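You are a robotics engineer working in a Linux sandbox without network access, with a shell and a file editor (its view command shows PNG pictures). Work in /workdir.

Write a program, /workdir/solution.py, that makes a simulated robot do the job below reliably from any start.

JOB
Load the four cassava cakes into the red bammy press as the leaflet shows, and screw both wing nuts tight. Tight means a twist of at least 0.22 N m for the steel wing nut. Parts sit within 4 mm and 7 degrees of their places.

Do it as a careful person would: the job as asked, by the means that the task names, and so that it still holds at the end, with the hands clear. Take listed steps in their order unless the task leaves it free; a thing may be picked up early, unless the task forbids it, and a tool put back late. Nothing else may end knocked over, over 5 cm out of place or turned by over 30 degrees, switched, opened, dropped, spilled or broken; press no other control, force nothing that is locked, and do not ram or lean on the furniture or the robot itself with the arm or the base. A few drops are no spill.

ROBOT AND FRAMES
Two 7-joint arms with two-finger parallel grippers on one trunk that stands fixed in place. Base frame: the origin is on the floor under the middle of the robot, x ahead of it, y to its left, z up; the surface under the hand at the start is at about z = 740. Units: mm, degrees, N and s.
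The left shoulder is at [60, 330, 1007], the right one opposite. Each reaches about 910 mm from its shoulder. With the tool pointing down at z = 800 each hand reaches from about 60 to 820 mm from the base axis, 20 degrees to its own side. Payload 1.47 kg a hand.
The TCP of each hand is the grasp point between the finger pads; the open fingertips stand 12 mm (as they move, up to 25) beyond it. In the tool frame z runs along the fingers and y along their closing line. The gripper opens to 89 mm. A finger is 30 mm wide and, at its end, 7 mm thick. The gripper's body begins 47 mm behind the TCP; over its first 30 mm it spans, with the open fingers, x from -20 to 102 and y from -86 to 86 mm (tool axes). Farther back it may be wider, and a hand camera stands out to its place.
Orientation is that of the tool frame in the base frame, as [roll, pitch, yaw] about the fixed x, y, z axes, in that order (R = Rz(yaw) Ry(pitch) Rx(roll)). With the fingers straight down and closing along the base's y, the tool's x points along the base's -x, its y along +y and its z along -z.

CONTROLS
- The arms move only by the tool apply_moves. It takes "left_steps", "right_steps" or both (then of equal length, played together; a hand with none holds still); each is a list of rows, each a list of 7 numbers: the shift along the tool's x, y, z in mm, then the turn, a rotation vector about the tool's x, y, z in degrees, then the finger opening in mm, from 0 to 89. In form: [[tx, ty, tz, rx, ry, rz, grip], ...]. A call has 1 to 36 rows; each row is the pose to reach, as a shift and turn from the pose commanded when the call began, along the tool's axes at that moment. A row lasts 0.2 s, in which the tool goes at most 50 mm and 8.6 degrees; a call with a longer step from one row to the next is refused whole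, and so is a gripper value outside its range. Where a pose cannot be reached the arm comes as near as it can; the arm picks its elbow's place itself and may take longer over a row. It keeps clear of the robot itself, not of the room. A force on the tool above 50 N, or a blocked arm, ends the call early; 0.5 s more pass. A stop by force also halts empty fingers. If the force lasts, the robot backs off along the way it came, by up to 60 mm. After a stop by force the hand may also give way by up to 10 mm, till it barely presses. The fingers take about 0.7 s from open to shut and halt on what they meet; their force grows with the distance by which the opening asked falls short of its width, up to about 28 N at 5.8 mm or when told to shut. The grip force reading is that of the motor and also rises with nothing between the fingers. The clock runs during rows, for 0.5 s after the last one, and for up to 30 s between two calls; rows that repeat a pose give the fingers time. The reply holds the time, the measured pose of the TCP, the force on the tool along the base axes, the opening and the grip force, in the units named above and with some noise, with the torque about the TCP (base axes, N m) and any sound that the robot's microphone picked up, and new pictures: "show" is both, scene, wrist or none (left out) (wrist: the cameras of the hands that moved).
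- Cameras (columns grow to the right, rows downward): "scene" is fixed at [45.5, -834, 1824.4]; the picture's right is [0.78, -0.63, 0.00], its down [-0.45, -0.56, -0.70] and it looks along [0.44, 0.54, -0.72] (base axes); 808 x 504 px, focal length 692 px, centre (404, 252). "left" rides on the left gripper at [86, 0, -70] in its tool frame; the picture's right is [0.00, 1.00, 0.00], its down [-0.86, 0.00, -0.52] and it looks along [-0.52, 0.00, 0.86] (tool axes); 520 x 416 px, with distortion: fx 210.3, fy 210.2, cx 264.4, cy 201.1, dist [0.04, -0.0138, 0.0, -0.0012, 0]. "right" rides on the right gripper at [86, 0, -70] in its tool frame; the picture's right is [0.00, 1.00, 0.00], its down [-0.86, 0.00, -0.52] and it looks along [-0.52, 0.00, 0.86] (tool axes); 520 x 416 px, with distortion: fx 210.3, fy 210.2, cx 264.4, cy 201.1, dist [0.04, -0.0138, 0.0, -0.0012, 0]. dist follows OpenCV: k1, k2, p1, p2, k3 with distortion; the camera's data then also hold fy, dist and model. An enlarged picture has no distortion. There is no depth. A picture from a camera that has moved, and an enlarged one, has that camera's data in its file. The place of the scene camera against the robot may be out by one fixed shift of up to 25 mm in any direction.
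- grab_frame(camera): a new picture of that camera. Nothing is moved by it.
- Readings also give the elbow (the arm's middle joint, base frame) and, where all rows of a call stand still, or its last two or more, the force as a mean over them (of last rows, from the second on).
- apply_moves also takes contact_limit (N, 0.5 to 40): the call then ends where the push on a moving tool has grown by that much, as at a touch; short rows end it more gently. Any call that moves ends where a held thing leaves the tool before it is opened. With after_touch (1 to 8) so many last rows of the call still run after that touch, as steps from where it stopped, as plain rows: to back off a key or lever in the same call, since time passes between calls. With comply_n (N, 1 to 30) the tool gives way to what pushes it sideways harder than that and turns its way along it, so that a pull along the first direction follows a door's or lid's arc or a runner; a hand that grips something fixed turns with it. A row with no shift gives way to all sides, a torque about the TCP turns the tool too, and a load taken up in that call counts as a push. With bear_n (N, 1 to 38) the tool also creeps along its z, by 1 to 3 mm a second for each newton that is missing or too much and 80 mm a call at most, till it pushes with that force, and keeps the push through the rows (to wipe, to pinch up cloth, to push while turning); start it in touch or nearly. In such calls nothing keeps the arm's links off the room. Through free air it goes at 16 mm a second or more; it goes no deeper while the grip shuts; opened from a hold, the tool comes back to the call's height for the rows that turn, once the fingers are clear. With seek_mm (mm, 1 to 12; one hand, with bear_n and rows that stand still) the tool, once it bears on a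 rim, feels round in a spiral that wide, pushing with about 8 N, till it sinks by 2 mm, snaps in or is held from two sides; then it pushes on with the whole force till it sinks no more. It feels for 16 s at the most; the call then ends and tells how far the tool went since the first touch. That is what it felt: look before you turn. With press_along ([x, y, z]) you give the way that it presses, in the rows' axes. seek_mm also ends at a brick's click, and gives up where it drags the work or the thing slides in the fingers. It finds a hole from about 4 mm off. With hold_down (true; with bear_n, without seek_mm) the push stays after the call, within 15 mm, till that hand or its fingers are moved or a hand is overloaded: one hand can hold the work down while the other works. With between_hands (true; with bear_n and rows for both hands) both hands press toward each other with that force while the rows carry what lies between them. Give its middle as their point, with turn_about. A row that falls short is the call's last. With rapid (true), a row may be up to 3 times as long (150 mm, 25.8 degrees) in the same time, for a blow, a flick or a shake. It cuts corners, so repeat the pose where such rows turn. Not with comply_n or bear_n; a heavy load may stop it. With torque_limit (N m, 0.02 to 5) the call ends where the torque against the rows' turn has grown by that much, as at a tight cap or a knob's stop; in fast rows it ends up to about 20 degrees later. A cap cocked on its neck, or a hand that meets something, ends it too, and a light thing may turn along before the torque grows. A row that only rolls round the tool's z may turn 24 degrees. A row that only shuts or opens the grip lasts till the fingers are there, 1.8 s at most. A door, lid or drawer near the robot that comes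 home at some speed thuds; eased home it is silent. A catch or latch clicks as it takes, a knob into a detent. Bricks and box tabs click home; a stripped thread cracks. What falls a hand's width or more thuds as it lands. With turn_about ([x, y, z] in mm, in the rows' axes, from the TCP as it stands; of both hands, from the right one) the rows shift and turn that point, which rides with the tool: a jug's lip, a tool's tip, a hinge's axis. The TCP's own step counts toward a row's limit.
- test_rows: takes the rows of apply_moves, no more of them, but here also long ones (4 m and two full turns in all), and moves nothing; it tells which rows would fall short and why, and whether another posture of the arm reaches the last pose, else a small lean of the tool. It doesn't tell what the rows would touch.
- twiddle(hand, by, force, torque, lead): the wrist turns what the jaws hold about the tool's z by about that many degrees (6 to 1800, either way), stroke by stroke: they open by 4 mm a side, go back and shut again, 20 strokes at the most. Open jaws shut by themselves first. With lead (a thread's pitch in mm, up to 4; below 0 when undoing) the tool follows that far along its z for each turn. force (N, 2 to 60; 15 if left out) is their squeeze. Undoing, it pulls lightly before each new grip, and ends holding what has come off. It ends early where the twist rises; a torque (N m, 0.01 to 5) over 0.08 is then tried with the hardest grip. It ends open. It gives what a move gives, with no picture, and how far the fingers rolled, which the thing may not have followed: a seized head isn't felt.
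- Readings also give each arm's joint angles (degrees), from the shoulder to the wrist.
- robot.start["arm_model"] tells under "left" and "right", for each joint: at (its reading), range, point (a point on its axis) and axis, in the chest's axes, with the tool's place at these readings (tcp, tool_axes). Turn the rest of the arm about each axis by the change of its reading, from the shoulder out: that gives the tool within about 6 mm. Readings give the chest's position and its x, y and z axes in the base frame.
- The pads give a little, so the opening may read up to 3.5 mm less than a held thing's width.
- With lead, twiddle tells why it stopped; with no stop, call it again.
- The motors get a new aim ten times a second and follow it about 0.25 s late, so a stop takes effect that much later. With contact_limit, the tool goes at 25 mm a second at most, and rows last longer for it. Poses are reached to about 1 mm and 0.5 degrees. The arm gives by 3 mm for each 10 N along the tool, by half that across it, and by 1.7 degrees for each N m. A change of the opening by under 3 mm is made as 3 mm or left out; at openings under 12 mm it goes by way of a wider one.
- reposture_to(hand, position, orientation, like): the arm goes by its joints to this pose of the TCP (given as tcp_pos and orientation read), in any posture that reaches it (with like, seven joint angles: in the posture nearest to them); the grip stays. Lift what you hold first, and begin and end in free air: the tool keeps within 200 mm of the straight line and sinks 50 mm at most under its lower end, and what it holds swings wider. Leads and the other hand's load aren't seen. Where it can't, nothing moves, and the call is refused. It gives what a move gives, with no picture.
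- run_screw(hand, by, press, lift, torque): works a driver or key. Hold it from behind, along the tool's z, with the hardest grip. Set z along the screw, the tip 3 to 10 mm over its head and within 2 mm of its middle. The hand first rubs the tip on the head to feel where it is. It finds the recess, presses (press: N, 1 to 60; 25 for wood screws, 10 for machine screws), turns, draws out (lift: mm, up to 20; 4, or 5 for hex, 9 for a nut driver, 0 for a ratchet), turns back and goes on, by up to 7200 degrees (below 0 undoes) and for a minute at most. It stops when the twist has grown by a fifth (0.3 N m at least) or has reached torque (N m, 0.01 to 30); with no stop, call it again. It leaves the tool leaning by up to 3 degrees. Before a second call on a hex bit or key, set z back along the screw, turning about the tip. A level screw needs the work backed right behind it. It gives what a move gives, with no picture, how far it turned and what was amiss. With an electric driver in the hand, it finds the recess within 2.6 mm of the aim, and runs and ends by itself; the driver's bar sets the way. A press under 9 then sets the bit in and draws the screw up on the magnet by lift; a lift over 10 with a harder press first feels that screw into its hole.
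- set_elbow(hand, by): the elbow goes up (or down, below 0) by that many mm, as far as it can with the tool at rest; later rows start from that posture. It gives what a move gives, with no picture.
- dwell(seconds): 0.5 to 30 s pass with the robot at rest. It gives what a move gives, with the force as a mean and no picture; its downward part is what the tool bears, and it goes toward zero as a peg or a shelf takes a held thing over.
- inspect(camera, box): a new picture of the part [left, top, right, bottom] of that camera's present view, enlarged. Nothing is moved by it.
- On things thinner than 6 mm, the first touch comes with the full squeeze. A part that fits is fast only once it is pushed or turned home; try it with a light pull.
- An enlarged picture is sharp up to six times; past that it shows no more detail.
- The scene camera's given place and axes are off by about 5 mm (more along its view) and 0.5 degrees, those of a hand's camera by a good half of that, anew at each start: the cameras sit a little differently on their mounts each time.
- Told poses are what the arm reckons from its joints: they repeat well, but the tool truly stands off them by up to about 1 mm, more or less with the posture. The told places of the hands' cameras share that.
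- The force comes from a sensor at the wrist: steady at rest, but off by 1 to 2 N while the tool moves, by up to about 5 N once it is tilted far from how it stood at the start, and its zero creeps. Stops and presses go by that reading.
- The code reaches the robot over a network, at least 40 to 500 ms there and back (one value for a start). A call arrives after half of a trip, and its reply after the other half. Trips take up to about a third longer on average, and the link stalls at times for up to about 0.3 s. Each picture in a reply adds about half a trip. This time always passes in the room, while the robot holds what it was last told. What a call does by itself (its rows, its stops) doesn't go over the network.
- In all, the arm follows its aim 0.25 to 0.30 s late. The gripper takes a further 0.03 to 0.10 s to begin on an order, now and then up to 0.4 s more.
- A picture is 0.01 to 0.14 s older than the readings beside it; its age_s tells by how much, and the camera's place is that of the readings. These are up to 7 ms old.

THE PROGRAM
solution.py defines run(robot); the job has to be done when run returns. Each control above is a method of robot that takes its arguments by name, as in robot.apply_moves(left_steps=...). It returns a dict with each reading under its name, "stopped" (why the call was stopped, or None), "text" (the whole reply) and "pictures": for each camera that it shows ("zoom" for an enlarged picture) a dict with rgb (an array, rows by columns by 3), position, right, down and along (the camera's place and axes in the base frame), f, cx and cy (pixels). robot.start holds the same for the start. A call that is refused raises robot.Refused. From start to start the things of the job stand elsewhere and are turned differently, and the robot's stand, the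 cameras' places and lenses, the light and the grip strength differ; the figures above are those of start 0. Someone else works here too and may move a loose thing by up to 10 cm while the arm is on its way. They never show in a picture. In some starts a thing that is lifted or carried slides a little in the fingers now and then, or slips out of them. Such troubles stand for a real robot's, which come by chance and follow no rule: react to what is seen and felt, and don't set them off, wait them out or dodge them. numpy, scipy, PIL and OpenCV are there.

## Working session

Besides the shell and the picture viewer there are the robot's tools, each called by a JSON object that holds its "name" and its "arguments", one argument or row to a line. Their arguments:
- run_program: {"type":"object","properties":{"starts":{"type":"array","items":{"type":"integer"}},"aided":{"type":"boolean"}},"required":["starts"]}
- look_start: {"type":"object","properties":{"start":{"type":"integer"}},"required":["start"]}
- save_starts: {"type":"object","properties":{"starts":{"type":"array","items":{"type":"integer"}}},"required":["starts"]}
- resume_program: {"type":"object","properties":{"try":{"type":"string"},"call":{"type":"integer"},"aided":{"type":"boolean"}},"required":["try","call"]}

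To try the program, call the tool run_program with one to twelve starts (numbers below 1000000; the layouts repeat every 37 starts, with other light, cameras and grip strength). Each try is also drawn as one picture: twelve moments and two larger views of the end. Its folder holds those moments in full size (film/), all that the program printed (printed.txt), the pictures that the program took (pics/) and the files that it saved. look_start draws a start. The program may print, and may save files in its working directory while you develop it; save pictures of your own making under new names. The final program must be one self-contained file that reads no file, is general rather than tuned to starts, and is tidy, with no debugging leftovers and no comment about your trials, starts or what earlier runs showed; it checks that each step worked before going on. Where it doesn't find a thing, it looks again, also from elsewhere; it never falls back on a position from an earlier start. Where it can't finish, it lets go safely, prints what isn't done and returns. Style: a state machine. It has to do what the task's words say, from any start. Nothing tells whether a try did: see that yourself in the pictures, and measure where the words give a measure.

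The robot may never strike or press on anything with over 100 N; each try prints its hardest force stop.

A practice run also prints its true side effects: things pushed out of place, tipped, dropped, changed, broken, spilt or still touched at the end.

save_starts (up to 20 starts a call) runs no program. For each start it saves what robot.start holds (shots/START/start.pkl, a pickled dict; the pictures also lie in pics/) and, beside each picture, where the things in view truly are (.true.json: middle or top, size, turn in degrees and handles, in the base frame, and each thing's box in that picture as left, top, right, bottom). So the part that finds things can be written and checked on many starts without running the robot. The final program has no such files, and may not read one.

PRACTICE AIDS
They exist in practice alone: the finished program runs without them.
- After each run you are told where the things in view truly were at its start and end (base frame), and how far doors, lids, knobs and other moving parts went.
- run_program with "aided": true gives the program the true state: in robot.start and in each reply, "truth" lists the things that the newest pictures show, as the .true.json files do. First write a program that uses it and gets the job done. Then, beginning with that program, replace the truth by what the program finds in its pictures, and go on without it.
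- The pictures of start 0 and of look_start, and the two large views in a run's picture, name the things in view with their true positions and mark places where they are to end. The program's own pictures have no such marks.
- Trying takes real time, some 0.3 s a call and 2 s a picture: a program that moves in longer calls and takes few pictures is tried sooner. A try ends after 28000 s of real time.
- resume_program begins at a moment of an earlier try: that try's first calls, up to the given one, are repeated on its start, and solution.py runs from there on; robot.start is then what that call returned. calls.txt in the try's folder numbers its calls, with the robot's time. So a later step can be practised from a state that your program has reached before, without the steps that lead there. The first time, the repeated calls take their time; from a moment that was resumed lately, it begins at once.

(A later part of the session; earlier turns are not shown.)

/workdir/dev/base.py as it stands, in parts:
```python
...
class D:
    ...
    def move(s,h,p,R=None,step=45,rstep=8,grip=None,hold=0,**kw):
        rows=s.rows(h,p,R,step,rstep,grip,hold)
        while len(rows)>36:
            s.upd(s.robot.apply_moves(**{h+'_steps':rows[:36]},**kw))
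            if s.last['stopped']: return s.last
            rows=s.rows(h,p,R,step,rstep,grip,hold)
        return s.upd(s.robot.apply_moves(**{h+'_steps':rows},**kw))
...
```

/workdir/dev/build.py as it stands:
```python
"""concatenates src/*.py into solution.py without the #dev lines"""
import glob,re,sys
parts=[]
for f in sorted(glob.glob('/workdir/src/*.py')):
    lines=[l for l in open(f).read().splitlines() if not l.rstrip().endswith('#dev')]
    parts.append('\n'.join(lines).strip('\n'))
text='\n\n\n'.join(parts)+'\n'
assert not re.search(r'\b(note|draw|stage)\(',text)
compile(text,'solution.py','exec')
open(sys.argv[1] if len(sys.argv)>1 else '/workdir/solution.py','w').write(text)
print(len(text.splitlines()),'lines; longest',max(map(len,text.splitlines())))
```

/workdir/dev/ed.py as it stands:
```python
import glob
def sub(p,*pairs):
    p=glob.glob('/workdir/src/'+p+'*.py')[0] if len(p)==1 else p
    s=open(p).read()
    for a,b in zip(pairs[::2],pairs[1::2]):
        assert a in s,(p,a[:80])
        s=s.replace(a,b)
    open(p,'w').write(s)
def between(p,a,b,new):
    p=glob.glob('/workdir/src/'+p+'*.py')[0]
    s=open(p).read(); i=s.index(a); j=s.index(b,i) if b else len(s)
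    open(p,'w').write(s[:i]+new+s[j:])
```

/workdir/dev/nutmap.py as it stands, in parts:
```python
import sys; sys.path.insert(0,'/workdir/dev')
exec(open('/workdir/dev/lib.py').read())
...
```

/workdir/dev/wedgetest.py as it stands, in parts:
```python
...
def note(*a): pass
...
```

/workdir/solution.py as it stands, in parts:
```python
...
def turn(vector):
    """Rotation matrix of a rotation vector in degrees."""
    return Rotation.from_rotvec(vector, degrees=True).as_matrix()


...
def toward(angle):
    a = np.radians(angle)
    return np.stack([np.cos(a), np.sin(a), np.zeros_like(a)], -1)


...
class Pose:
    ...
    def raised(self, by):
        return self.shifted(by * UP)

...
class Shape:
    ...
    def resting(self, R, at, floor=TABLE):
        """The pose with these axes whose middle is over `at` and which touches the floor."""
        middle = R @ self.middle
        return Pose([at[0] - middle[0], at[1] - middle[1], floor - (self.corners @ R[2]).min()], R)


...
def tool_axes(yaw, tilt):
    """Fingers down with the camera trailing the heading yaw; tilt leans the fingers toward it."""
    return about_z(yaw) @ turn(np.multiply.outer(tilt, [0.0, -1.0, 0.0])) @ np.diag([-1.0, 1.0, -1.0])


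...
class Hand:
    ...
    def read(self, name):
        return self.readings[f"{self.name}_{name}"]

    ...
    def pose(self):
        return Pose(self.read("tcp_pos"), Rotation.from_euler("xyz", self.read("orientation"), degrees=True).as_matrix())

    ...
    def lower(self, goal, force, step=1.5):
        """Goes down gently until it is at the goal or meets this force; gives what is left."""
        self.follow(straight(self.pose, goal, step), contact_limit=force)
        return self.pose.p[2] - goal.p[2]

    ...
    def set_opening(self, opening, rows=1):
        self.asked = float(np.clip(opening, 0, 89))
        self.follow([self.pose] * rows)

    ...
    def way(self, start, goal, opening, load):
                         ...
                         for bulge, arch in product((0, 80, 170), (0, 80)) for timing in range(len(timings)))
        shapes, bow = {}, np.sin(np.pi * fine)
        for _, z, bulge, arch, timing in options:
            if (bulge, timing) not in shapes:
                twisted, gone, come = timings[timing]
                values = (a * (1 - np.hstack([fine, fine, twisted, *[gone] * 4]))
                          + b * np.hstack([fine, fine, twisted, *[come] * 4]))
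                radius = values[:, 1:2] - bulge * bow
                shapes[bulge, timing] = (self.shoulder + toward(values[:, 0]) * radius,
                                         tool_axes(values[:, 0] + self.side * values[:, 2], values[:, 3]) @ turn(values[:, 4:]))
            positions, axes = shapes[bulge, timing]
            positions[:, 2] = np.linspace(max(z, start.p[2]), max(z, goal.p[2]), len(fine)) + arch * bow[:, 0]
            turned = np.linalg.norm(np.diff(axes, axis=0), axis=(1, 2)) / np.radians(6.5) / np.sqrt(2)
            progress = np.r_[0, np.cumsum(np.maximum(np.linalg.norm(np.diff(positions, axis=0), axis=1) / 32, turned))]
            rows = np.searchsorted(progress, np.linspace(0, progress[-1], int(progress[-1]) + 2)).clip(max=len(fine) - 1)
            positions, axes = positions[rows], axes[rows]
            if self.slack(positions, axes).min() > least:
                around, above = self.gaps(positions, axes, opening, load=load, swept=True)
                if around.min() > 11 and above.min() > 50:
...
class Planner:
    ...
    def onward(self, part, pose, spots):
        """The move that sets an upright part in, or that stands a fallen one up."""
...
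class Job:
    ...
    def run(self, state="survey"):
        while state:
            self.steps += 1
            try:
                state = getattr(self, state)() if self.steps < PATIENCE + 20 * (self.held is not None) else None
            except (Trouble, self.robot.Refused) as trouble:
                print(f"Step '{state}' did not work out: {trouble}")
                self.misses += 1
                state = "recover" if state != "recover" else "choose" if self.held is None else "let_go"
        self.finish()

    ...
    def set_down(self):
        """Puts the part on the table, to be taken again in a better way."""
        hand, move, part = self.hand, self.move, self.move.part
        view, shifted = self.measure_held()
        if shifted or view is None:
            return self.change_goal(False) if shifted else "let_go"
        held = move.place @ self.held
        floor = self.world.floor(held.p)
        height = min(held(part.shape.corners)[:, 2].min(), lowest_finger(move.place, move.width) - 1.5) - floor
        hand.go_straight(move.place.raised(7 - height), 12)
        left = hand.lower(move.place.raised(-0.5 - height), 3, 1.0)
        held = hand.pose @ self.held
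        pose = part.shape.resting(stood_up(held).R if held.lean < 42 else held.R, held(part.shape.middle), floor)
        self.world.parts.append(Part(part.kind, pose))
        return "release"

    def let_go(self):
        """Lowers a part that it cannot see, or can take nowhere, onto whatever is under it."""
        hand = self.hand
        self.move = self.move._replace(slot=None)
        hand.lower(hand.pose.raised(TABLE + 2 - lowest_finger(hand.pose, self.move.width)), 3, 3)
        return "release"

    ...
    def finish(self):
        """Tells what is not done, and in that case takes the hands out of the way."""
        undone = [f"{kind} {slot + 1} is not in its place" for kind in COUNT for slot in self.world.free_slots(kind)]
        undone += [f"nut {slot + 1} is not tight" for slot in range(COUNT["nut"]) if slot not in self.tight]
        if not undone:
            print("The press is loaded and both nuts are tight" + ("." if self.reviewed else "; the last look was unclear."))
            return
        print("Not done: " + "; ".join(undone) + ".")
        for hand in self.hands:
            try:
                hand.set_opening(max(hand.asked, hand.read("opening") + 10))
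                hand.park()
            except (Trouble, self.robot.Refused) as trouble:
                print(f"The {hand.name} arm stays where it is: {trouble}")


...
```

```bash
cd /workdir && cat > dev/lint.py <<'E'
import ast,builtins,re,sys,symtable
src=open('/workdir/solution.py').read(); tree=ast.parse(src)
top=symtable.symtable(src,'s','exec'); G={s.get_name() for s in top.get_symbols() if s.is_assigned() or s.is_imported() or s.is_namespace()}
def walk(t):
    for s in t.get_symbols():
        if s.is_global() and s.is_referenced() and s.get_name() not in G and not hasattr(builtins,s.get_name()): print('undefined',s.get_name(),t.get_name())
    for c in t.get_children(): walk(c)
walk(top)
for f in ast.walk(tree):
    if isinstance(f,ast.FunctionDef):
        st={n.id for n in ast.walk(f) if isinstance(n,ast.Name) and isinstance(n.ctx,ast.Store)}|{a.arg for a in f.args.args}
        ld={n.id for n in ast.walk(f) if isinstance(n,ast.Name) and isinstance(n.ctx,ast.Load)}
        for n in st-ld-{'_','self'}: print('unused local',n,f.name,f.lineno)
names=G|{n.name for n in ast.walk(tree) if isinstance(n,ast.FunctionDef)}|{n.attr for n in ast.walk(tree) if isinstance(n,ast.Attribute) and isinstance(n.ctx,ast.Store)}
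for n in sorted(names):
    if len(re.findall(r'\b'+n+r'\b',src))<2: print('unused',n)
print([i+1 for i,l in enumerate(src.split('\n')) if len(l)>125], re.findall(r'.*(?:#dev|open\(|note\(|draw\(|truth|TODO).*',src))
E
python dev/lint.py; sed -n 330,560p solution.py
```

```text
unused local left set_down 1809
unused __call__
unused __matmul__
[1138, 1466] []


@lru_cache(maxsize=None)
def hand_points(opening, swept):
    """Points on the hand in the tool frame, and the room that each needs besides.

    With swept, they include the room through which the fingers shut.
    """
    fingers = finger_solids(opening)
    between = [block((-PAD_HALF, PAD_HALF), (-opening / 2, opening / 2), (0, fingertip(18)))] * swept
    groups = ((skin(fingers[:2] + fingers[4:6] + between, 7), 0), (skin(fingers[2:4] + fingers[6:], 12), 3),
              (skin(PALM + FITTINGS, 17), 5), (skin(WRIST, 30), 14))
    return np.vstack([g[0] for g in groups]), np.concatenate([np.full(len(g[0]), g[1]) for g in groups])


# ---------------------------------------------------------------- pictures

Fit = namedtuple("Fit", "pose quality count")

# How far a fit may move a thing: along x, y, z (mm) and about them (degrees).
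SLIDING = (20, 20, 0.01, 0.01, 0.01, 0.01)
ON_THE_FLAT = (20, 20, 0.01, 0.01, 0.01, 20)
FREELY = (20, 20, 20, 20, 20, 20)


class View:
    """An enlarged hand camera picture: a pinhole camera with its image."""

    def __init__(self, picture, correction=np.zeros(6), screens=()):
        self.picture, self.rgb, self.screens = picture, picture["rgb"], list(screens)
        left, _, right = np.linalg.svd(np.array([picture[k] for k in ("right", "down", "along")]).T)
        self.told = Pose(picture["position"], left @ right)
        self.focal = float(picture["f"])
        self.centre = np.array([picture["cx"], picture["cy"]]) - 0.5
        self.limits = np.array(self.rgb.shape[1::-1])
        self.correct(correction)
        self._fields = {}

    def correct(self, correction):
        self.camera = self.told @ Pose(correction[:3], turn(correction[3:]))
        self.eye = self.camera.p
        return self

    def project(self, points):
        q = self.camera.local(points)
        return q[..., :2] / np.maximum(q[..., 2:], 1.0) * self.focal + self.centre

    def lift(self, pixels, z):
        """Where the rays through these pixels meet the level z."""
        x = (np.asarray(pixels, float) - self.centre) / self.focal
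        rays = np.concatenate([x, np.ones(x.shape[:-1] + (1,))], -1) @ self.camera.R.T
        return self.eye + rays * ((z - self.eye[2]) / np.minimum(rays[..., 2:], -1e-3))

    def contains(self, pixels, margin=2):
        return ((pixels >= margin) & (pixels < self.limits - 1 - margin)).all(-1)

    def scale(self, point):
        """Pixels per mm at this point."""
        return self.focal / max(self.camera.local(point)[2], 30.0)

    def sample(self, image, pixels):
        pixels = np.clip(pixels, -9999, 9999).astype(np.float32)
        return cv2.remap(image, pixels[..., 0], pixels[..., 1], cv2.INTER_LINEAR)

    def cover(self, solids, pose, grow=0.0):
        """Mask of the pixels that these solids cover."""
        mask = np.zeros(self.rgb.shape[:2], np.uint8)
        for _, corners in solids:
            points = pose(corners)
            points = points[self.camera.local(points)[:, 2] > 10]
            if len(points) > 2:
                hull = cv2.convexHull(np.clip(self.project(points), -9999, 9999).round().astype(np.int32))
                cv2.fillConvexPoly(mask, hull, 1)
                cv2.polylines(mask, [hull], True, 1, min(200, 1 + int(2 * grow * self.scale(points.mean(0)))))
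        return mask > 0

    def field(self, name):
        """Smoothed, white-balanced and edge images, made when first asked for."""
        if not self._fields:
            soft = cv2.GaussianBlur(self.rgb.astype(np.float32), (0, 0), 1.0)
            tone = np.sqrt(soft + 8) * 20
            gx, gy = (cv2.Sobel(tone, cv2.CV_32F, *d, ksize=3, scale=1 / 8) for d in ((1, 0), (0, 1)))
            power = (gx * gx + gy * gy).sum(2)
            floor = max(1.5, 2.2 * float(np.sqrt(np.percentile(power, 40))))
            double = np.dstack([(gx * gx - gy * gy).sum(2), 2 * (gx * gy).sum(2)])
            colours = soft[::4, ::4].reshape(-1, 3) + 4
            saturation = np.ptp(colours, axis=1) / colours.max(1)
            grey = np.median(colours[saturation <= max(0.3, np.percentile(saturation, 5))], axis=0)
            self._fields = {"soft": soft, "colour": (soft + 4) / grey, "tone": tone, "floor": floor,
                            "edge": np.sqrt(power), "grain": double / (power + (1.5 * floor) ** 2)[..., None]}
        return self._fields[name]

    def trace(self, points, tangents):
        """Pixels and image normals of edge points."""
        pixels = self.project(points)
        along = unit(self.project(points + 0.05 * tangents) - pixels)
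        return pixels, np.c_[along[:, 1], -along[:, 0]]

    def find_edges(self, pixels, normals, reach):
        """Offset to the best edge along each normal, and whether there is one."""
        steps = np.arange(-reach - 1, reach + 1.01, 0.5)
        lines = pixels[:, None] + steps[None, :, None] * normals[:, None]
        aside = 2 * (normals[:, None, ::-1] * (1, -1))
        left, middle, right = (self.sample(self.field("tone"), lines + k * aside) for k in (-1, 0, 1))
        tone = (left + middle + right) / 3
        slope = np.linalg.norm(tone[:, 2:] - tone[:, :-2], axis=2)
        crossing = np.linalg.norm(right - left, axis=2)[:, 2:-2] / 4
        before, here, after = slope[:, :-2], slope[:, 1:-1], slope[:, 2:]
        steps, floor = steps[2:-2], 0.65 * self.field("floor")
        peaks = (here >= before) & (here >= after) & (here > floor) & (crossing < 0.55 * here)
        merit = peaks * np.minimum(here, 8 * floor) * np.exp(-(steps / reach) ** 2)
        rows, best = np.arange(len(pixels)), merit.argmax(1)
        a, b, c = before[rows, best], here[rows, best], after[rows, best]
        return steps[best] + np.clip(0.25 * (a - c) / (a - 2 * b + c - 1e-6), -0.25, 0.25), merit[rows, best] > 0

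    def visible(self, shape, pose, screens=()):
        points, tangents = shape.outline(pose, self.eye, self.screens + list(screens))
        inside = self.contains(self.project(pose(points)), 4)
        return points[inside], tangents[inside]

    def search(self, shape, poses, radius, screens, keep):
        """Slides each pose over a level disc and gives the best matches of the outline."""
        middle = poses[0](shape.middle)
        step = max(1.0, 1.3 / self.scale(middle), radius / 22)
        grain = cv2.GaussianBlur(self.field("grain"), (0, 0), 0.45 * step * self.scale(middle))
        shifts, matches = disc(radius, step), []
        for pose in poses:
            points, tangents = self.visible(shape, pose, screens)
            if len(points) < 12:
                continue
            thin = slice(None, None, 1 + len(points) // 130)
            points, tangents = pose(points[thin]), tangents[thin] @ pose.R.T
            want = doubled(self.trace(points, tangents)[1]).astype(np.float32)
            x, y, z = ((shifts @ self.camera.R).T[..., None].astype(np.float32)
                       + self.camera.local(points).T[:, None].astype(np.float32))
            columns, rows = (value / z * self.focal + float(centre) for value, centre in zip((x, y), self.centre))
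            scores = cv2.remap(grain, columns, rows, cv2.INTER_LINEAR).reshape(len(shifts), -1) @ want.ravel() / len(want)
            matches.append((scores.max(), pose.shifted(shifts[scores.argmax()])))
        return [pose for _, pose in sorted(matches, key=lambda m: -m[0])[:keep]]

    def fit(self, shape, start, freedom=ON_THE_FLAT, screens=(), frame=np.eye(3), reaches=(1.6, 1.0, 0.7)):
        """Draws the outline onto the picture's edges; freedom counts along the frame's axes."""
        middle, freedom = start(shape.middle), np.array(freedom, float)
        scale = self.scale(middle)

        def moved(x):
            R = turn(frame @ (x[3:] * freedom[3:]))
            return Pose(middle + frame @ (x[:3] * freedom[:3]) + R @ (start.p - middle), R @ start.R)

        x = np.zeros(6)
        for reach in (*reaches, None):
            pose = moved(x)
            points, tangents = self.visible(shape, pose, screens)
            if len(points) < 12:
                return Fit(pose, 0.0, 0)
            pixels, normals = self.trace(pose(points), tangents @ pose.R.T)
            offsets, good = self.find_edges(pixels, normals, max(2.0, round((reach or 0.7) * scale)))
            if reach is None or good.sum() < 8:
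                return Fit(pose, float(np.mean(good & (np.abs(offsets) < max(0.9, 0.4 * scale)))), len(points))
            edges = pixels + offsets[:, None] * normals
            noise = max(0.5, 0.2 * scale)
            for _ in range(4):
                def misses(y):
                    return ((self.project(moved(y)(points[good])) - edges[good]) * normals[good]).sum(1) / noise
                miss = misses(x)
                slopes = np.array([(misses(x + 1e-3 * e) - miss) / 1e-3 for e in np.eye(6)]).T
                weights = 0.25 / (1 + miss ** 2)
                x = x - np.linalg.solve(slopes.T @ (slopes * weights[:, None]) + np.eye(6),
                                        slopes.T @ (miss * weights) + x)

    def locate(self, shape, poses, radius, freedom=ON_THE_FLAT, screens=(), frame=np.eye(3)):
        """The best fit that starts from one of these poses, each slid by up to the radius."""
        keep, reaches = (8, (4.0, 2.5, 1.6, 1.0, 0.7)) if freedom is FREELY else (3, (1.6, 1.0, 0.7))
        starts = self.search(shape, poses, radius, screens, keep) + (poses if len(poses) == 1 else [])
        fits = [self.fit(shape, pose, freedom, screens, frame, reaches) for pose in starts]
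        return max(fits, key=lambda f: f.quality, default=Fit(poses[0], 0.0, 0))


def doubled(normals):
    """Directions as double angles, so that an edge matches whichever side is the brighter."""
    return np.c_[normals[:, 0] ** 2 - normals[:, 1] ** 2, 2 * normals[:, 0] * normals[:, 1]]


# ---------------------------------------------------------------- what stands on the table

COUNT = {"ring": 4, "cake": 4, "plunger": 4, "bar": 1, "nut": 2}
# In the press: the height of a part's foot, and of the rim that it has to pass.
FOOT = {"ring": PLATE_TOP, "cake": PLATE_TOP, "plunger": 782.0, "bar": 822.0, "nut": 846.6}
RIM = {"ring": RIM_TOP, "cake": 796.0, "plunger": 796.0, "bar": STUD_TOP, "nut": STUD_TOP}
# How a part can lie when it has fallen over: the lean of its axis, and its roll about that axis.
FALLEN = {"ring": ((90, 0),), "cake": ((90, 0),), "plunger": ((90, 0), (111, 0)),
          "nut": ((90, 0), (90, 19), (90, -19), (122, 0))}
GOOD_FIT, FAIR_FIT = 0.55, 0.48
# A part counts as being in its slot only if so many points of its outline are in view.
LEAST_OUTLINE = {"ring": 100, "cake": 25, "plunger": 60, "bar": 100, "nut": 70}

Patch = namedtuple("Patch", "at size area pixels")

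CELL = 3.0
MAP = np.stack(np.meshgrid(np.arange(150, 1080, CELL), np.arange(-990, 690, CELL), 0.0, indexing="ij"), -1)[:, :, 0]


def top_view(views, test, z):
    """A map of the level z: the share of views whose colour there passes the test (NaN: unseen)."""
    votes, seen = np.zeros(MAP.shape[:2]), np.zeros(MAP.shape[:2])
    for view in views:
        pixels = view.project(MAP + z * UP)
        inside = view.contains(pixels)
        votes += inside * test(*np.moveaxis(view.sample(view.field("colour"), pixels), -1, 0))
        seen += inside
    return np.where(seen > 0, votes / np.maximum(seen, 1), np.nan)


def best_rectangle(image, half_length, half_width, angles, allowed=True):
    """The pose of the rectangle that best fits a patch of a map, its middle where allowed, and how well it does."""
    image = np.nan_to_num(image, nan=0.3).astype(np.float32)
    reach = int((np.hypot(half_length, half_width) + 20) / CELL)
    line = np.arange(-reach, reach + 1) * CELL
    grid = np.stack(np.meshgrid(line, line, 0.0, indexing="ij"), -1)[:, :, 0]

    def match(angle):
        outside = (np.abs(grid @ about_z(angle))[..., :2] - (half_length, half_width)).max(-1)
        inner = np.clip(0.5 - outside / CELL, 0, 1) * (outside > -20)
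        band = np.clip(0.5 + outside / CELL, 0, 1) * (outside < 14)
        scores = cv2.filter2D(image, -1, (inner / inner.sum() - band / band.sum()).astype(np.float32)) * allowed
        return scores.max(), angle, np.unravel_index(scores.argmax(), scores.shape)

    rough = max(match(angle) for angle in angles)[1]
    score, angle, cell = max(match(angle) for angle in rough + np.arange(-2.5, 2.6, 0.5))
    return Pose(MAP[cell] + TABLE * UP, about_z(angle)), score
```

```bash
cd /workdir && python - <<'E'
import sys; sys.path.insert(0,'/workdir/dev')
from ed import *
sub('g','''        left = hand.lower(move.place.raised(-0.5 - height), 3, 1.0)
        note("set down: left", round(left, 1))  #dev
''','''        hand.lower(move.place.raised(-0.5 - height), 3, 1.0)
''','''            try:
                hand.set_opening(max(hand.asked, hand.read("opening") + 10))
''','''            try:
                if hand is self.hand and self.held is not None:
                    self.let_go()
                hand.set_opening(max(hand.asked, hand.read("opening") + 10))
''','''            except (Trouble, self.robot.Refused) as trouble:
                print(f"Step''','''            except (Trouble, self.robot.Refused, ValueError, LookupError) as trouble:
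                print(f"Step''')
E
sed -n '1138p;1466p' solution.py
```

```text
                                         tool_axes(values[:, 0] + self.side * values[:, 2], values[:, 3]) @ turn(values[:, 4:]))
                after = move and self.onward(part, part.shape.resting(move.place.R @ move.pick.R.T @ part.pose.R, spot), [(0, spot)])
```

```bash
cd /workdir && python - <<'E'
import sys; sys.path.insert(0,'/workdir/dev')
from ed import *
sub('e','''                shapes[bulge, timing] = (self.shoulder + toward(values[:, 0]) * radius,
                                         tool_axes(values[:, 0] + self.side * values[:, 2], values[:, 3]) @ turn(values[:, 4:]))
''','''                axes = tool_axes(values[:, 0] + self.side * values[:, 2], values[:, 3]) @ turn(values[:, 4:])
                shapes[bulge, timing] = self.shoulder + toward(values[:, 0]) * radius, axes
''')
sub('f','''                after = move and self.onward(part, part.shape.resting(move.place.R @ move.pick.R.T @ part.pose.R, spot), [(0, spot)])
''','''                lying = move and part.shape.resting(move.place.R @ move.pick.R.T @ part.pose.R, spot)
                after = move and self.onward(part, lying, [(0, spot)])
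''')
E
python dev/build.py && python dev/lint.py; cp solution.py dev/built_040.py
```

```text
2024 lines; longest 125
unused __call__
unused __matmul__
[] []
```

{"name": "run_program", "arguments": {
  "starts": [371,372,373,376,378,379,382,383,384,385,386,388]
}}

```text
start 371: the program ran to its end; ended at 984 s after 462 calls; force stops 0; side effects: none; picture: runs/040_start371/film.png
truly, at the start (base frame, mm): press ring middle [460.0, 217.0, 758.0], turned 165.0 degrees; cassava cake middle [597.0, -437.0, 755.0], turned -111.0 degrees; wooden plunger middle [801.0, 112.0, 760.0], turned 154.0 degrees; press ring middle [640.0, 84.0, 758.0], turned -92.0 degrees; cassava cake middle [568.0, -512.0, 755.0], turned -111.0 degrees; wooden plunger middle [546.0, 30.0, 760.0], turned -106.0 degrees; press ring middle [723.0, 225.0, 758.0], turned -168.0 degrees; cassava cake middle [671.0, -466.0, 755.0], turned -111.0 degrees; wooden plunger middle [746.0, -169.0, 760.0], turned -75.0 degrees; press ring middle [538.0, 150.0, 758.0], turned 148.0 degrees; cassava cake middle [643.0, -540.0, 755.0], turned -111.0 degrees; wooden plunger middle [786.0, -303.0, 760.0], turned -119.0 degrees; press bar middle [487.0, -240.0, 749.0], turned 83.0 degrees; steel wing nut middle [750.0, 64.0, 749.0], turned -83.0 degrees; steel wing nut middle [725.0, -348.0, 751.0], turned -85.0 degrees
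truly, at the end (base frame, mm): press ring middle [665.0, -108.0, 778.0], turned 136.0 degrees; cassava cake middle [665.0, -241.0, 771.0], turned -97.0 degrees; wooden plunger middle [665.0, -109.0, 802.0], turned 133.0 degrees; press ring middle [664.0, -240.0, 778.0], turned -102.0 degrees; wooden plunger middle [663.0, -41.0, 802.0], turned -116.0 degrees; press ring middle [663.0, -42.0, 778.0], turned 165.0 degrees; cassava cake middle [662.0, -41.0, 771.0], turned -58.0 degrees; wooden plunger middle [665.0, -173.0, 802.0], turned -75.0 degrees; press ring middle [664.0, -174.0, 778.0], turned 119.0 degrees; cassava cake middle [666.0, -109.0, 771.0], turned -66.0 degrees; wooden plunger middle [664.0, -240.0, 802.0], turned -119.0 degrees; press bar middle [664.0, -140.0, 831.0], turned 90.0 degrees; steel wing nut middle [664.0, 12.0, 852.0], turned -28.0 degrees; steel wing nut middle [664.0, -294.0, 851.0], turned -51.0 degrees; leaflet middle [949.0, -127.0, 873.0], turned -87.0 degrees; blue enamel tray middle [620.0, -489.0, 746.0], turned -111.0 degrees
Step 'fetch' did not work out: the fingers missed the ring
The press is loaded and both nuts are tight.

start 372: the program ran to its end; ended at 1074 s after 475 calls; force stops 0; side effects: none; picture: runs/040_start372/film.png
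truly, at the start (base frame, mm): press ring middle [418.0, 190.0, 758.0], turned -44.0 degrees; cassava cake middle [559.0, -435.0, 755.0], turned -118.0 degrees; wooden plunger middle [686.0, 30.0, 760.0], turned -91.0 degrees; press ring middle [502.0, 79.0, 758.0], turned -72.0 degrees; cassava cake middle [522.0, -506.0, 755.0], turned -118.0 degrees; wooden plunger middle [744.0, 118.0, 760.0], turned -21.0 degrees; press ring middle [573.0, 273.0, 758.0], turned -170.0 degrees; cassava cake middle [630.0, -473.0, 755.0], turned -118.0 degrees; wooden plunger middle [740.0, -115.0, 760.0], turned -59.0 degrees; press ring middle [681.0, 169.0, 758.0], turned 145.0 degrees; cassava cake middle [593.0, -543.0, 755.0], turned -118.0 degrees; wooden plunger middle [709.0, -286.0, 760.0], turned -95.0 degrees; press bar middle [429.0, -227.0, 749.0], turned 86.0 degrees; steel wing nut middle [759.0, 192.0, 749.0], turned -41.0 degrees; steel wing nut middle [674.0, -346.0, 751.0], turned -72.0 degrees
truly, at the end (base frame, mm): press ring middle [594.0, -174.0, 778.0], turned -85.0 degrees; wooden plunger middle [595.0, -42.0, 802.0], turned -101.0 degrees; press ring middle [593.0, -240.0, 778.0], turned -102.0 degrees; wooden plunger middle [592.0, -109.0, 802.0], turned -42.0 degrees; press ring middle [592.0, -109.0, 778.0], turned 158.0 degrees; wooden plunger middle [595.0, -174.0, 802.0], turned -59.0 degrees; press ring middle [594.0, -42.0, 778.0], turned 125.0 degrees; wooden plunger middle [594.0, -240.0, 802.0], turned -85.0 degrees; press bar middle [593.0, -140.0, 831.0], turned 90.0 degrees; steel wing nut middle [593.0, 12.0, 851.0], turned -93.0 degrees; steel wing nut middle [593.0, -294.0, 851.0], turned -7.0 degrees; leaflet middle [892.0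, -141.0, 873.0], turned -90.0 degrees
Step 'carry' did not work out: stopped in row 22 (right hand): the held thing left the tool; the commanded pose is now the measured one
The press is loaded and both nuts are tight.

start 373: the program ran to its end; ended at 981 s after 484 calls; force stops 0; side effects: none; picture: runs/040_start373/film.png
truly, at the start (base frame, mm): press ring middle [480.0, 267.0, 758.0], turned 132.0 degrees; cassava cake middle [550.0, -336.0, 755.0], turned -84.0 degrees; wooden plunger middle [676.0, 87.0, 760.0], turned -75.0 degrees; press ring middle [563.0, 172.0, 758.0], turned -3.0 degrees; cassava cake middle [558.0, -416.0, 755.0], turned -84.0 degrees; wooden plunger middle [723.0, -26.0, 760.0], turned -61.0 degrees; press ring middle [605.0, 254.0, 758.0], turned 123.0 degrees; cassava cake middle [630.0, -328.0, 755.0], turned -84.0 degrees; wooden plunger middle [675.0, -95.0, 760.0], turned -78.0 degrees; press ring middle [764.0, 204.0, 758.0], turned -32.0 degrees; cassava cake middle [638.0, -408.0, 755.0], turned -84.0 degrees; wooden plunger middle [679.0, -198.0, 760.0], turned -78.0 degrees; press bar middle [473.0, 5.0, 749.0], turned -72.0 degrees; steel wing nut middle [826.0, 306.0, 749.0], turned -84.0 degrees; steel wing nut middle [737.0, -274.0, 751.0], turned -75.0 degrees
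truly, at the end (base frame, mm): press ring middle [594.0, 29.0, 778.0], turned 112.0 degrees; wooden plunger middle [594.0, -38.0, 802.0], turned -84.0 degrees; press ring middle [593.0, -38.0, 778.0], turned -22.0 degrees; wooden plunger middle [595.0, 29.0, 802.0], turned -52.0 degrees; press ring middle [593.0, -102.0, 778.0], turned 89.0 degrees; wooden plunger middle [596.0, -170.0, 802.0], turned -78.0 degrees; press ring middle [595.0, -170.0, 778.0], turned -61.0 degrees; wooden plunger middle [595.0, -103.0, 802.0], turned -70.0 degrees; press bar middle [593.0, -71.0, 831.0], turned -90.0 degrees; steel wing nut middle [593.0, 82.0, 851.0], turned -152.0 degrees; steel wing nut middle [593.0, -224.0, 851.0], turned -61.0 degrees; leaflet middle [892.0, -71.0, 873.0], turned -90.0 degrees; blue enamel tray middle [594.0, -372.0, 746.0], turned -84.0 degrees
Step 'fetch' did not work out: the fingers missed the ring
The press is loaded and both nuts are tight.

start 376: the program ran to its end; ended at 939 s after 422 calls; force stops 0; side effects: none; picture: runs/040_start376/film.png
truly, at the start (base frame, mm): press ring middle [373.0, 29.0, 758.0], turned 83.0 degrees; cassava cake middle [620.0, -506.0, 755.0], turned -99.0 degrees; wooden plunger middle [821.0, 106.0, 760.0], turned 81.0 degrees; press ring middle [608.0, 23.0, 758.0], turned -157.0 degrees; cassava cake middle [607.0, -585.0, 755.0], turned -99.0 degrees; wooden plunger middle [664.0, -310.0, 760.0], turned -77.0 degrees; press ring middle [594.0, 246.0, 758.0], turned -137.0 degrees; cassava cake middle [699.0, -519.0, 755.0], turned -99.0 degrees; wooden plunger middle [714.0, -135.0, 760.0], turned -65.0 degrees; press ring middle [685.0, 68.0, 758.0], turned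 16.0 degrees; cassava cake middle [686.0, -598.0, 755.0], turned -99.0 degrees; wooden plunger middle [677.0, -55.0, 760.0], turned -94.0 degrees; press bar middle [467.0, -306.0, 749.0], turned 111.0 degrees; steel wing nut middle [486.0, -147.0, 749.0], turned -169.0 degrees; steel wing nut middle [717.0, -405.0, 751.0], turned -93.0 degrees
truly, at the end (base frame, mm): press ring middle [594.0, -245.0, 778.0], turned 44.0 degrees; wooden plunger middle [594.0, -245.0, 802.0], turned 50.0 degrees; press ring middle [594.0, -310.0, 778.0], turned 173.0 degrees; wooden plunger middle [595.0, -113.0, 802.0], turned -57.0 degrees; press ring middle [594.0, -113.0, 778.0], turned -167.0 degrees; cassava cake middle [594.0, -311.0, 771.0], turned -74.0 degrees; wooden plunger middle [592.0, -178.0, 802.0], turned -65.0 degrees; press ring middle [592.0, -179.0, 778.0], turned -4.0 degrees; wooden plunger middle [593.0, -310.0, 802.0], turned -114.0 degrees; press bar middle [593.0, -212.0, 831.0], turned 90.0 degrees; steel wing nut middle [593.0, -59.0, 851.0], turned 160.0 degrees; steel wing nut middle [593.0, -365.0, 851.0], turned 21.0 degrees; leaflet middle [892.0, -212.0, 873.0], turned -90.0 degrees
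The press is loaded and both nuts are tight.

start 378: the program ran to its end; ended at 979 s after 461 calls; force stops 0; side effects: none; picture: runs/040_start378/film.png
truly, at the start (base frame, mm): press ring middle [582.0, -53.0, 758.0], turned 59.0 degrees; cassava cake middle [649.0, -390.0, 755.0], turned -104.0 degrees; wooden plunger middle [813.0, 178.0, 760.0], turned -4.0 degrees; press ring middle [562.0, 116.0, 758.0], turned -162.0 degrees; cassava cake middle [629.0, -468.0, 755.0], turned -104.0 degrees; wooden plunger middle [800.0, -70.0, 760.0], turned -86.0 degrees; press ring middle [582.0, 266.0, 758.0], turned -15.0 degrees; cassava cake middle [726.0, -410.0, 755.0], turned -104.0 degrees; wooden plunger middle [464.0, -270.0, 760.0], turned -17.0 degrees; press ring middle [676.0, 127.0, 758.0], turned -124.0 degrees; cassava cake middle [707.0, -487.0, 755.0], turned -104.0 degrees; wooden plunger middle [734.0, -255.0, 760.0], turned -78.0 degrees; press bar middle [486.0, -99.0, 749.0], turned -53.0 degrees; steel wing nut middle [778.0, 58.0, 749.0], turned -128.0 degrees; steel wing nut middle [786.0, -329.0, 751.0], turned -89.0 degrees
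truly, at the end (base frame, mm): press ring middle [663.0, -240.0, 778.0], turned 23.0 degrees; cassava cake middle [663.0, -176.0, 771.0], turned -83.0 degrees; wooden plunger middle [664.0, -109.0, 802.0], turned -23.0 degrees; press ring middle [664.0, -175.0, 778.0], turned 165.0 degrees; cassava cake middle [664.0, -42.0, 771.0], turned -45.0 degrees; wooden plunger middle [665.0, -175.0, 802.0], turned -65.0 degrees; press ring middle [664.0, -42.0, 778.0], turned -36.0 degrees; cassava cake middle [665.0, -110.0, 771.0], turned -83.0 degrees; wooden plunger middle [662.0, -240.0, 802.0], turned -17.0 degrees; press ring middle [664.0, -109.0, 778.0], turned -134.0 degrees; cassava cake middle [662.0, -240.0, 771.0], turned -75.0 degrees; wooden plunger middle [665.0, -42.0, 802.0], turned -58.0 degrees; press bar middle [664.0, -141.0, 831.0], turned -90.0 degrees; steel wing nut middle [664.0, -294.0, 851.0], turned -49.0 degrees; steel wing nut middle [664.0, 12.0, 851.0], turned -145.0 degrees; leaflet middle [962.0, -141.0, 873.0], turned -90.0 degrees
The press is loaded and both nuts are tight.

start 379: the program ran to its end; ended at 1042 s after 501 calls; force stops 0; side effects: none; picture: runs/040_start379/film.png
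truly, at the start (base frame, mm): press ring middle [556.0, 304.0, 758.0], turned 85.0 degrees; cassava cake middle [576.0, -426.0, 755.0], turned -66.0 degrees; wooden plunger middle [508.0, 120.0, 760.0], turned -107.0 degrees; press ring middle [608.0, 234.0, 758.0], turned 50.0 degrees; cassava cake middle [609.0, -499.0, 755.0], turned -66.0 degrees; wooden plunger middle [726.0, -59.0, 760.0], turned -106.0 degrees; press ring middle [668.0, 298.0, 758.0], turned 38.0 degrees; cassava cake middle [649.0, -393.0, 755.0], turned -66.0 degrees; wooden plunger middle [520.0, -227.0, 760.0], turned 120.0 degrees; press ring middle [704.0, 78.0, 758.0], turned -157.0 degrees; cassava cake middle [682.0, -466.0, 755.0], turned -66.0 degrees; wooden plunger middle [704.0, -230.0, 760.0], turned -95.0 degrees; press bar middle [441.0, -100.0, 749.0], turned 74.0 degrees; steel wing nut middle [683.0, 210.0, 749.0], turned -55.0 degrees; steel wing nut middle [749.0, -318.0, 749.0], turned 107.0 degrees
truly, at the end (base frame, mm): press ring middle [629.0, -8.0, 778.0], turned 55.0 degrees; cassava cake middle [631.0, -8.0, 771.0], turned -26.0 degrees; wooden plunger middle [629.0, -72.0, 802.0], turned -127.0 degrees; press ring middle [629.0, -205.0, 778.0], turned 50.0 degrees; cassava cake middle [628.0, -206.0, 771.0], turned -34.0 degrees; wooden plunger middle [629.0, -7.0, 802.0], turned -95.0 degrees; press ring middle [628.0, -139.0, 778.0], turned 9.0 degrees; cassava cake middle [629.0, -72.0, 771.0], turned -37.0 degrees; wooden plunger middle [630.0, -206.0, 802.0], turned 120.0 degrees; press ring middle [628.0, -72.0, 778.0], turned 153.0 degrees; cassava cake middle [627.0, -139.0, 771.0], turned -29.0 degrees; wooden plunger middle [628.0, -139.0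, 802.0], turned -85.0 degrees; press bar middle [629.0, -105.0, 831.0], turned 90.0 degrees; steel wing nut middle [628.0, 47.0, 851.0], turned -129.0 degrees; steel wing nut middle [628.0, -259.0, 851.0], turned -133.0 degrees; leaflet middle [929.0, -90.0, 873.0], turned -91.0 degrees
The press is loaded and both nuts are tight.

start 382: the program ran to its end; ended at 1189 s after 474 calls; force stops 0; side effects: none; picture: runs/040_start382/film.png
truly, at the start (base frame, mm): press ring middle [463.0, 174.0, 758.0], turned 41.0 degrees; cassava cake middle [529.0, -509.0, 755.0], turned -109.0 degrees; wooden plunger middle [664.0, -49.0, 760.0], turned -81.0 degrees; press ring middle [441.0, 62.0, 758.0], turned -56.0 degrees; cassava cake middle [504.0, -585.0, 755.0], turned -109.0 degrees; wooden plunger middle [675.0, -151.0, 760.0], turned -62.0 degrees; press ring middle [666.0, 145.0, 758.0], turned -111.0 degrees; cassava cake middle [605.0, -534.0, 755.0], turned -109.0 degrees; wooden plunger middle [721.0, -240.0, 760.0], turned -70.0 degrees; press ring middle [626.0, 40.0, 758.0], turned -43.0 degrees; cassava cake middle [579.0, -610.0, 755.0], turned -109.0 degrees; wooden plunger middle [669.0, -313.0, 760.0], turned -78.0 degrees; press bar middle [465.0, -233.0, 749.0], turned -100.0 degrees; steel wing nut middle [717.0, -4.0, 749.0], turned 65.0 degrees; steel wing nut middle [718.0, -396.0, 751.0], turned -82.0 degrees
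truly, at the end (base frame, mm): press ring middle [592.0, -244.0, 778.0], turned 0.0 degrees; cassava cake middle [591.0, -178.0, 771.0], turned -76.0 degrees; wooden plunger middle [593.0, -180.0, 802.0], turned -91.0 degrees; press ring middle [592.0, -179.0, 778.0], turned -87.0 degrees; wooden plunger middle [592.0, -311.0, 802.0], turned -73.0 degrees; press ring middle [593.0, -113.0, 778.0], turned -131.0 degrees; cassava cake middle [593.0, -242.0, 771.0], turned -79.0 degrees; wooden plunger middle [593.0, -112.0, 802.0], turned -60.0 degrees; press ring middle [593.0, -311.0, 778.0], turned -73.0 degrees; wooden plunger middle [592.0, -244.0, 802.0], turned -67.0 degrees; press bar middle [593.0, -212.0, 831.0], turned -90.0 degrees; steel wing nut middle [593.0, -365.0, 851.0], turned 29.0 degrees; steel wing nut middle [593.0, -59.0, 851.0], turned -48.0 degrees; leaflet middle [892.0, -212.0, 873.0], turned -90.0 degrees
The press is loaded and both nuts are tight.

start 383: the program ran to its end; ended at 1089 s after 495 calls; force stops 0; side effects: none; picture: runs/040_start383/film.png
truly, at the start (base frame, mm): press ring middle [553.0, 127.0, 758.0], turned 90.0 degrees; cassava cake middle [695.0, -472.0, 755.0], turned -73.0 degrees; wooden plunger middle [764.0, 27.0, 760.0], turned 131.0 degrees; press ring middle [707.0, 274.0, 758.0], turned 65.0 degrees; cassava cake middle [718.0, -549.0, 755.0], turned -73.0 degrees; wooden plunger middle [748.0, 179.0, 760.0], turned 32.0 degrees; press ring middle [611.0, 208.0, 758.0], turned 18.0 degrees; cassava cake middle [771.0, -449.0, 755.0], turned -73.0 degrees; wooden plunger middle [781.0, -100.0, 760.0], turned -74.0 degrees; press ring middle [677.0, 69.0, 758.0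], turned 77.0 degrees; cassava cake middle [795.0, -525.0, 755.0], turned -73.0 degrees; wooden plunger middle [743.0, -236.0, 760.0], turned -112.0 degrees; press bar middle [532.0, -153.0, 749.0], turned -89.0 degrees; steel wing nut middle [854.0, 146.0, 749.0], turned 38.0 degrees; steel wing nut middle [779.0, -326.0, 751.0], turned -90.0 degrees
truly, at the end (base frame, mm): press ring middle [662.0, -174.0, 778.0], turned 60.0 degrees; wooden plunger middle [663.0, -109.0, 802.0], turned 120.0 degrees; press ring middle [664.0, -43.0, 778.0], turned 35.0 degrees; wooden plunger middle [664.0, -44.0, 802.0], turned 11.0 degrees; press ring middle [663.0, -241.0, 778.0], turned -73.0 degrees; cassava cake middle [663.0, -175.0, 771.0], turned -54.0 degrees; wooden plunger middle [661.0, -175.0, 802.0], turned -81.0 degrees; press ring middle [663.0, -109.0, 778.0], turned 96.0 degrees; wooden plunger middle [663.0, -241.0, 802.0], turned -112.0 degrees; press bar middle [663.0, -142.0, 831.0], turned -90.0 degrees; steel wing nut middle [664.0, 12.0, 851.0], turned -138.0 degrees; steel wing nut middle [664.0, -294.0, 852.0], turned 138.0 degrees; leaflet middle [961.0, -139.0, 873.0], turned -90.0 degrees
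The press is loaded and both nuts are tight.

start 384: the program ran to its end; ended at 999 s after 469 calls; force stops 0; side effects: none; picture: runs/040_start384/film.png
truly, at the start (base frame, mm): press ring middle [713.0, 216.0, 758.0], turned -165.0 degrees; cassava cake middle [570.0, -549.0, 755.0], turned -73.0 degrees; wooden plunger middle [536.0, 49.0, 760.0], turned 29.0 degrees; press ring middle [402.0, 27.0, 758.0], turned 123.0 degrees; cassava cake middle [593.0, -625.0, 755.0], turned -73.0 degrees; wooden plunger middle [667.0, -91.0, 760.0], turned -104.0 degrees; press ring middle [554.0, 149.0, 758.0], turned -126.0 degrees; cassava cake middle [647.0, -526.0, 755.0], turned -73.0 degrees; wooden plunger middle [700.0, -243.0, 760.0], turned -60.0 degrees; press ring middle [702.0, 23.0, 758.0], turned -84.0 degrees; cassava cake middle [670.0, -602.0, 755.0], turned -73.0 degrees; wooden plunger middle [676.0, -334.0, 760.0], turned -121.0 degrees; press bar middle [439.0, -228.0, 749.0], turned 65.0 degrees; steel wing nut middle [768.0, 100.0, 749.0], turned 128.0 degrees; steel wing nut middle [495.0, -471.0, 749.0], turned -128.0 degrees
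truly, at the end (base frame, mm): press ring middle [593.0, -112.0, 778.0], turned 166.0 degrees; wooden plunger middle [595.0, -312.0, 802.0], turned -10.0 degrees; press ring middle [593.0, -179.0, 778.0], turned 94.0 degrees; wooden plunger middle [594.0, -179.0, 802.0], turned -113.0 degrees; press ring middle [594.0, -246.0, 778.0], turned 173.0 degrees; cassava cake middle [593.0, -311.0, 771.0], turned -60.0 degrees; wooden plunger middle [594.0, -112.0, 802.0], turned -50.0 degrees; press ring middle [594.0, -311.0, 778.0], turned -144.0 degrees; wooden plunger middle [595.0, -246.0, 802.0], turned -111.0 degrees; press bar middle [594.0, -212.0, 831.0], turned 90.0 degrees; steel wing nut middle [593.0, -365.0, 851.0], turned 175.0 degrees; steel wing nut middle [593.0, -59.0, 851.0], turned -100.0 degrees; leaflet middle [892.0, -212.0, 873.0], turned -90.0 degrees
Step 'fetch' did not work out: the fingers missed the ring
The press is loaded and both nuts are tight.

start 385: the program ran to its end; ended at 1026 s after 458 calls; force stops 0; side effects: none; picture: runs/040_start385/film.png
truly, at the start (base frame, mm): press ring middle [528.0, 76.0, 758.0], turned 132.0 degrees; cassava cake middle [599.0, -589.0, 755.0], turned -115.0 degrees; wooden plunger middle [530.0, -78.0, 760.0], turned 97.0 degrees; press ring middle [603.0, 32.0, 758.0], turned -97.0 degrees; cassava cake middle [564.0, -661.0, 755.0], turned -115.0 degrees; wooden plunger middle [702.0, 74.0, 760.0], turned 50.0 degrees; press ring middle [792.0, 121.0, 758.0], turned -175.0 degrees; cassava cake middle [671.0, -623.0, 755.0], turned -115.0 degrees; wooden plunger middle [724.0, -343.0, 760.0], turned -87.0 degrees; press ring middle [691.0, -87.0, 758.0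], turned -115.0 degrees; cassava cake middle [637.0, -695.0, 755.0], turned -115.0 degrees; wooden plunger middle [663.0, -390.0, 760.0], turned -117.0 degrees; press bar middle [447.0, -274.0, 749.0], turned -96.0 degrees; steel wing nut middle [659.0, -163.0, 749.0], turned 64.0 degrees; steel wing nut middle [683.0, -467.0, 751.0], turned -77.0 degrees
truly, at the end (base frame, mm): press ring middle [594.0, -249.0, 778.0], turned 88.0 degrees; wooden plunger middle [594.0, -249.0, 802.0], turned 77.0 degrees; press ring middle [593.0, -381.0, 778.0], turned -138.0 degrees; wooden plunger middle [592.0, -380.0, 802.0], turned -10.0 degrees; press ring middle [593.0, -183.0, 778.0], turned -175.0 degrees; wooden plunger middle [593.0, -183.0, 802.0], turned -69.0 degrees; press ring middle [594.0, -316.0, 778.0], turned -136.0 degrees; wooden plunger middle [594.0, -316.0, 802.0], turned -108.0 degrees; press bar middle [593.0, -283.0, 831.0], turned -90.0 degrees; steel wing nut middle [593.0, -130.0, 851.0], turned -93.0 degrees; steel wing nut middle [593.0, -436.0, 852.0], turned 132.0 degrees; leaflet middle [892.0, -283.0, 873.0], turned -90.0 degrees
The press is loaded and both nuts are tight.

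start 386: the program ran to its end; ended at 1078 s after 495 calls; force stops 0; side effects: none; picture: runs/040_start386/film.png
truly, at the start (base frame, mm): press ring middle [616.0, 221.0, 758.0], turned -129.0 degrees; cassava cake middle [539.0, -430.0, 755.0], turned -90.0 degrees; wooden plunger middle [716.0, 129.0, 760.0], turned -85.0 degrees; press ring middle [627.0, 102.0, 758.0], turned -137.0 degrees; cassava cake middle [539.0, -510.0, 755.0], turned -90.0 degrees; wooden plunger middle [758.0, -49.0, 760.0], turned -114.0 degrees; press ring middle [722.0, 269.0, 758.0], turned 44.0 degrees; cassava cake middle [619.0, -430.0, 755.0], turned -90.0 degrees; wooden plunger middle [741.0, -177.0, 760.0], turned -52.0 degrees; press ring middle [545.0, 167.0, 758.0], turned 44.0 degrees; cassava cake middle [619.0, -510.0, 755.0], turned -90.0 degrees; wooden plunger middle [778.0, -266.0, 760.0], turned -104.0 degrees; press bar middle [451.0, -42.0, 749.0], turned -101.0 degrees; steel wing nut middle [776.0, 64.0, 751.0], turned -115.0 degrees; steel wing nut middle [778.0, -409.0, 749.0], turned -83.0 degrees
truly, at the end (base frame, mm): press ring middle [663.0, -43.0, 778.0], turned -150.0 degrees; wooden plunger middle [664.0, -43.0, 802.0], turned -94.0 degrees; press ring middle [665.0, -175.0, 778.0], turned -146.0 degrees; wooden plunger middle [663.0, -238.0, 802.0], turned -134.0 degrees; press ring middle [664.0, -109.0, 778.0], turned 13.0 degrees; wooden plunger middle [664.0, -108.0, 802.0], turned -42.0 degrees; press ring middle [663.0, -239.0, 778.0], turned -7.0 degrees; wooden plunger middle [666.0, -174.0, 802.0], turned -94.0 degrees; press bar middle [664.0, -142.0, 831.0], turned -90.0 degrees; steel wing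 nut middle [664.0, 12.0, 851.0], turned 115.0 degrees; steel wing nut middle [664.0, -294.0, 851.0], turned 4.0 degrees; leaflet middle [962.0, -141.0, 873.0], turned -90.0 degrees
The press is loaded and both nuts are tight.

start 388: the program ran to its end; ended at 1110 s after 463 calls; force stops 0; side effects: none; picture: runs/040_start388/film.png
truly, at the start (base frame, mm): press ring middle [466.0, 146.0, 758.0], turned 145.0 degrees; cassava cake middle [531.0, -504.0, 755.0], turned -72.0 degrees; wooden plunger middle [634.0, 148.0, 760.0], turned 153.0 degrees; press ring middle [585.0, 25.0, 758.0], turned -99.0 degrees; cassava cake middle [555.0, -581.0, 755.0], turned -72.0 degrees; wooden plunger middle [700.0, -94.0, 760.0], turned -70.0 degrees; press ring middle [733.0, 14.0, 758.0], turned -43.0 degrees; cassava cake middle [607.0, -480.0, 755.0], turned -72.0 degrees; wooden plunger middle [669.0, -182.0, 760.0], turned -86.0 degrees; press ring middle [762.0, 111.0, 758.0], turned 3.0 degrees; cassava cake middle [631.0, -556.0, 755.0], turned -72.0 degrees; wooden plunger middle [689.0, -341.0, 760.0], turned -78.0 degrees; press bar middle [406.0, -250.0, 749.0], turned -87.0 degrees; steel wing nut middle [489.0, -67.0, 749.0], turned -31.0 degrees; steel wing nut middle [734.0, -418.0, 751.0], turned -61.0 degrees
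truly, at the end (base frame, mm): press ring middle [593.0, -245.0, 778.0], turned 104.0 degrees; wooden plunger middle [594.0, -113.0, 802.0], turned 133.0 degrees; press ring middle [594.0, -179.0, 778.0], turned -119.0 degrees; wooden plunger middle [594.0, -179.0, 802.0], turned -69.0 degrees; press ring middle [594.0, -311.0, 778.0], turned -110.0 degrees; cassava cake middle [595.0, -179.0, 771.0], turned -51.0 degrees; wooden plunger middle [593.0, -311.0, 802.0], turned -96.0 degrees; press ring middle [594.0, -113.0, 778.0], turned -50.0 degrees; cassava cake middle [594.0, -245.0, 771.0], turned -43.0 degrees; wooden plunger middle [593.0, -244.0, 802.0], turned -64.0 degrees; press bar middle [593.0, -211.0, 831.0], turned -90.0 degrees; steel wing nut middle [593.0, -59.0, 851.0], turned -145.0 degrees; steel wing nut middle [593.0, -365.0, 851.0], turned -48.0 degrees; leaflet middle [892.0, -206.0, 873.0], turned -91.0 degrees
The press is loaded and both nuts are tight.
```

```bash
cd /workdir; ls; cmp solution.py dev/built_040.py && echo same; wc -l solution.py
```

```text
__pycache__
dev
pics
runs
shots
solution.py
src
start0
tmp_a.py
tmp_b.py
view
same
2024 solution.py
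```

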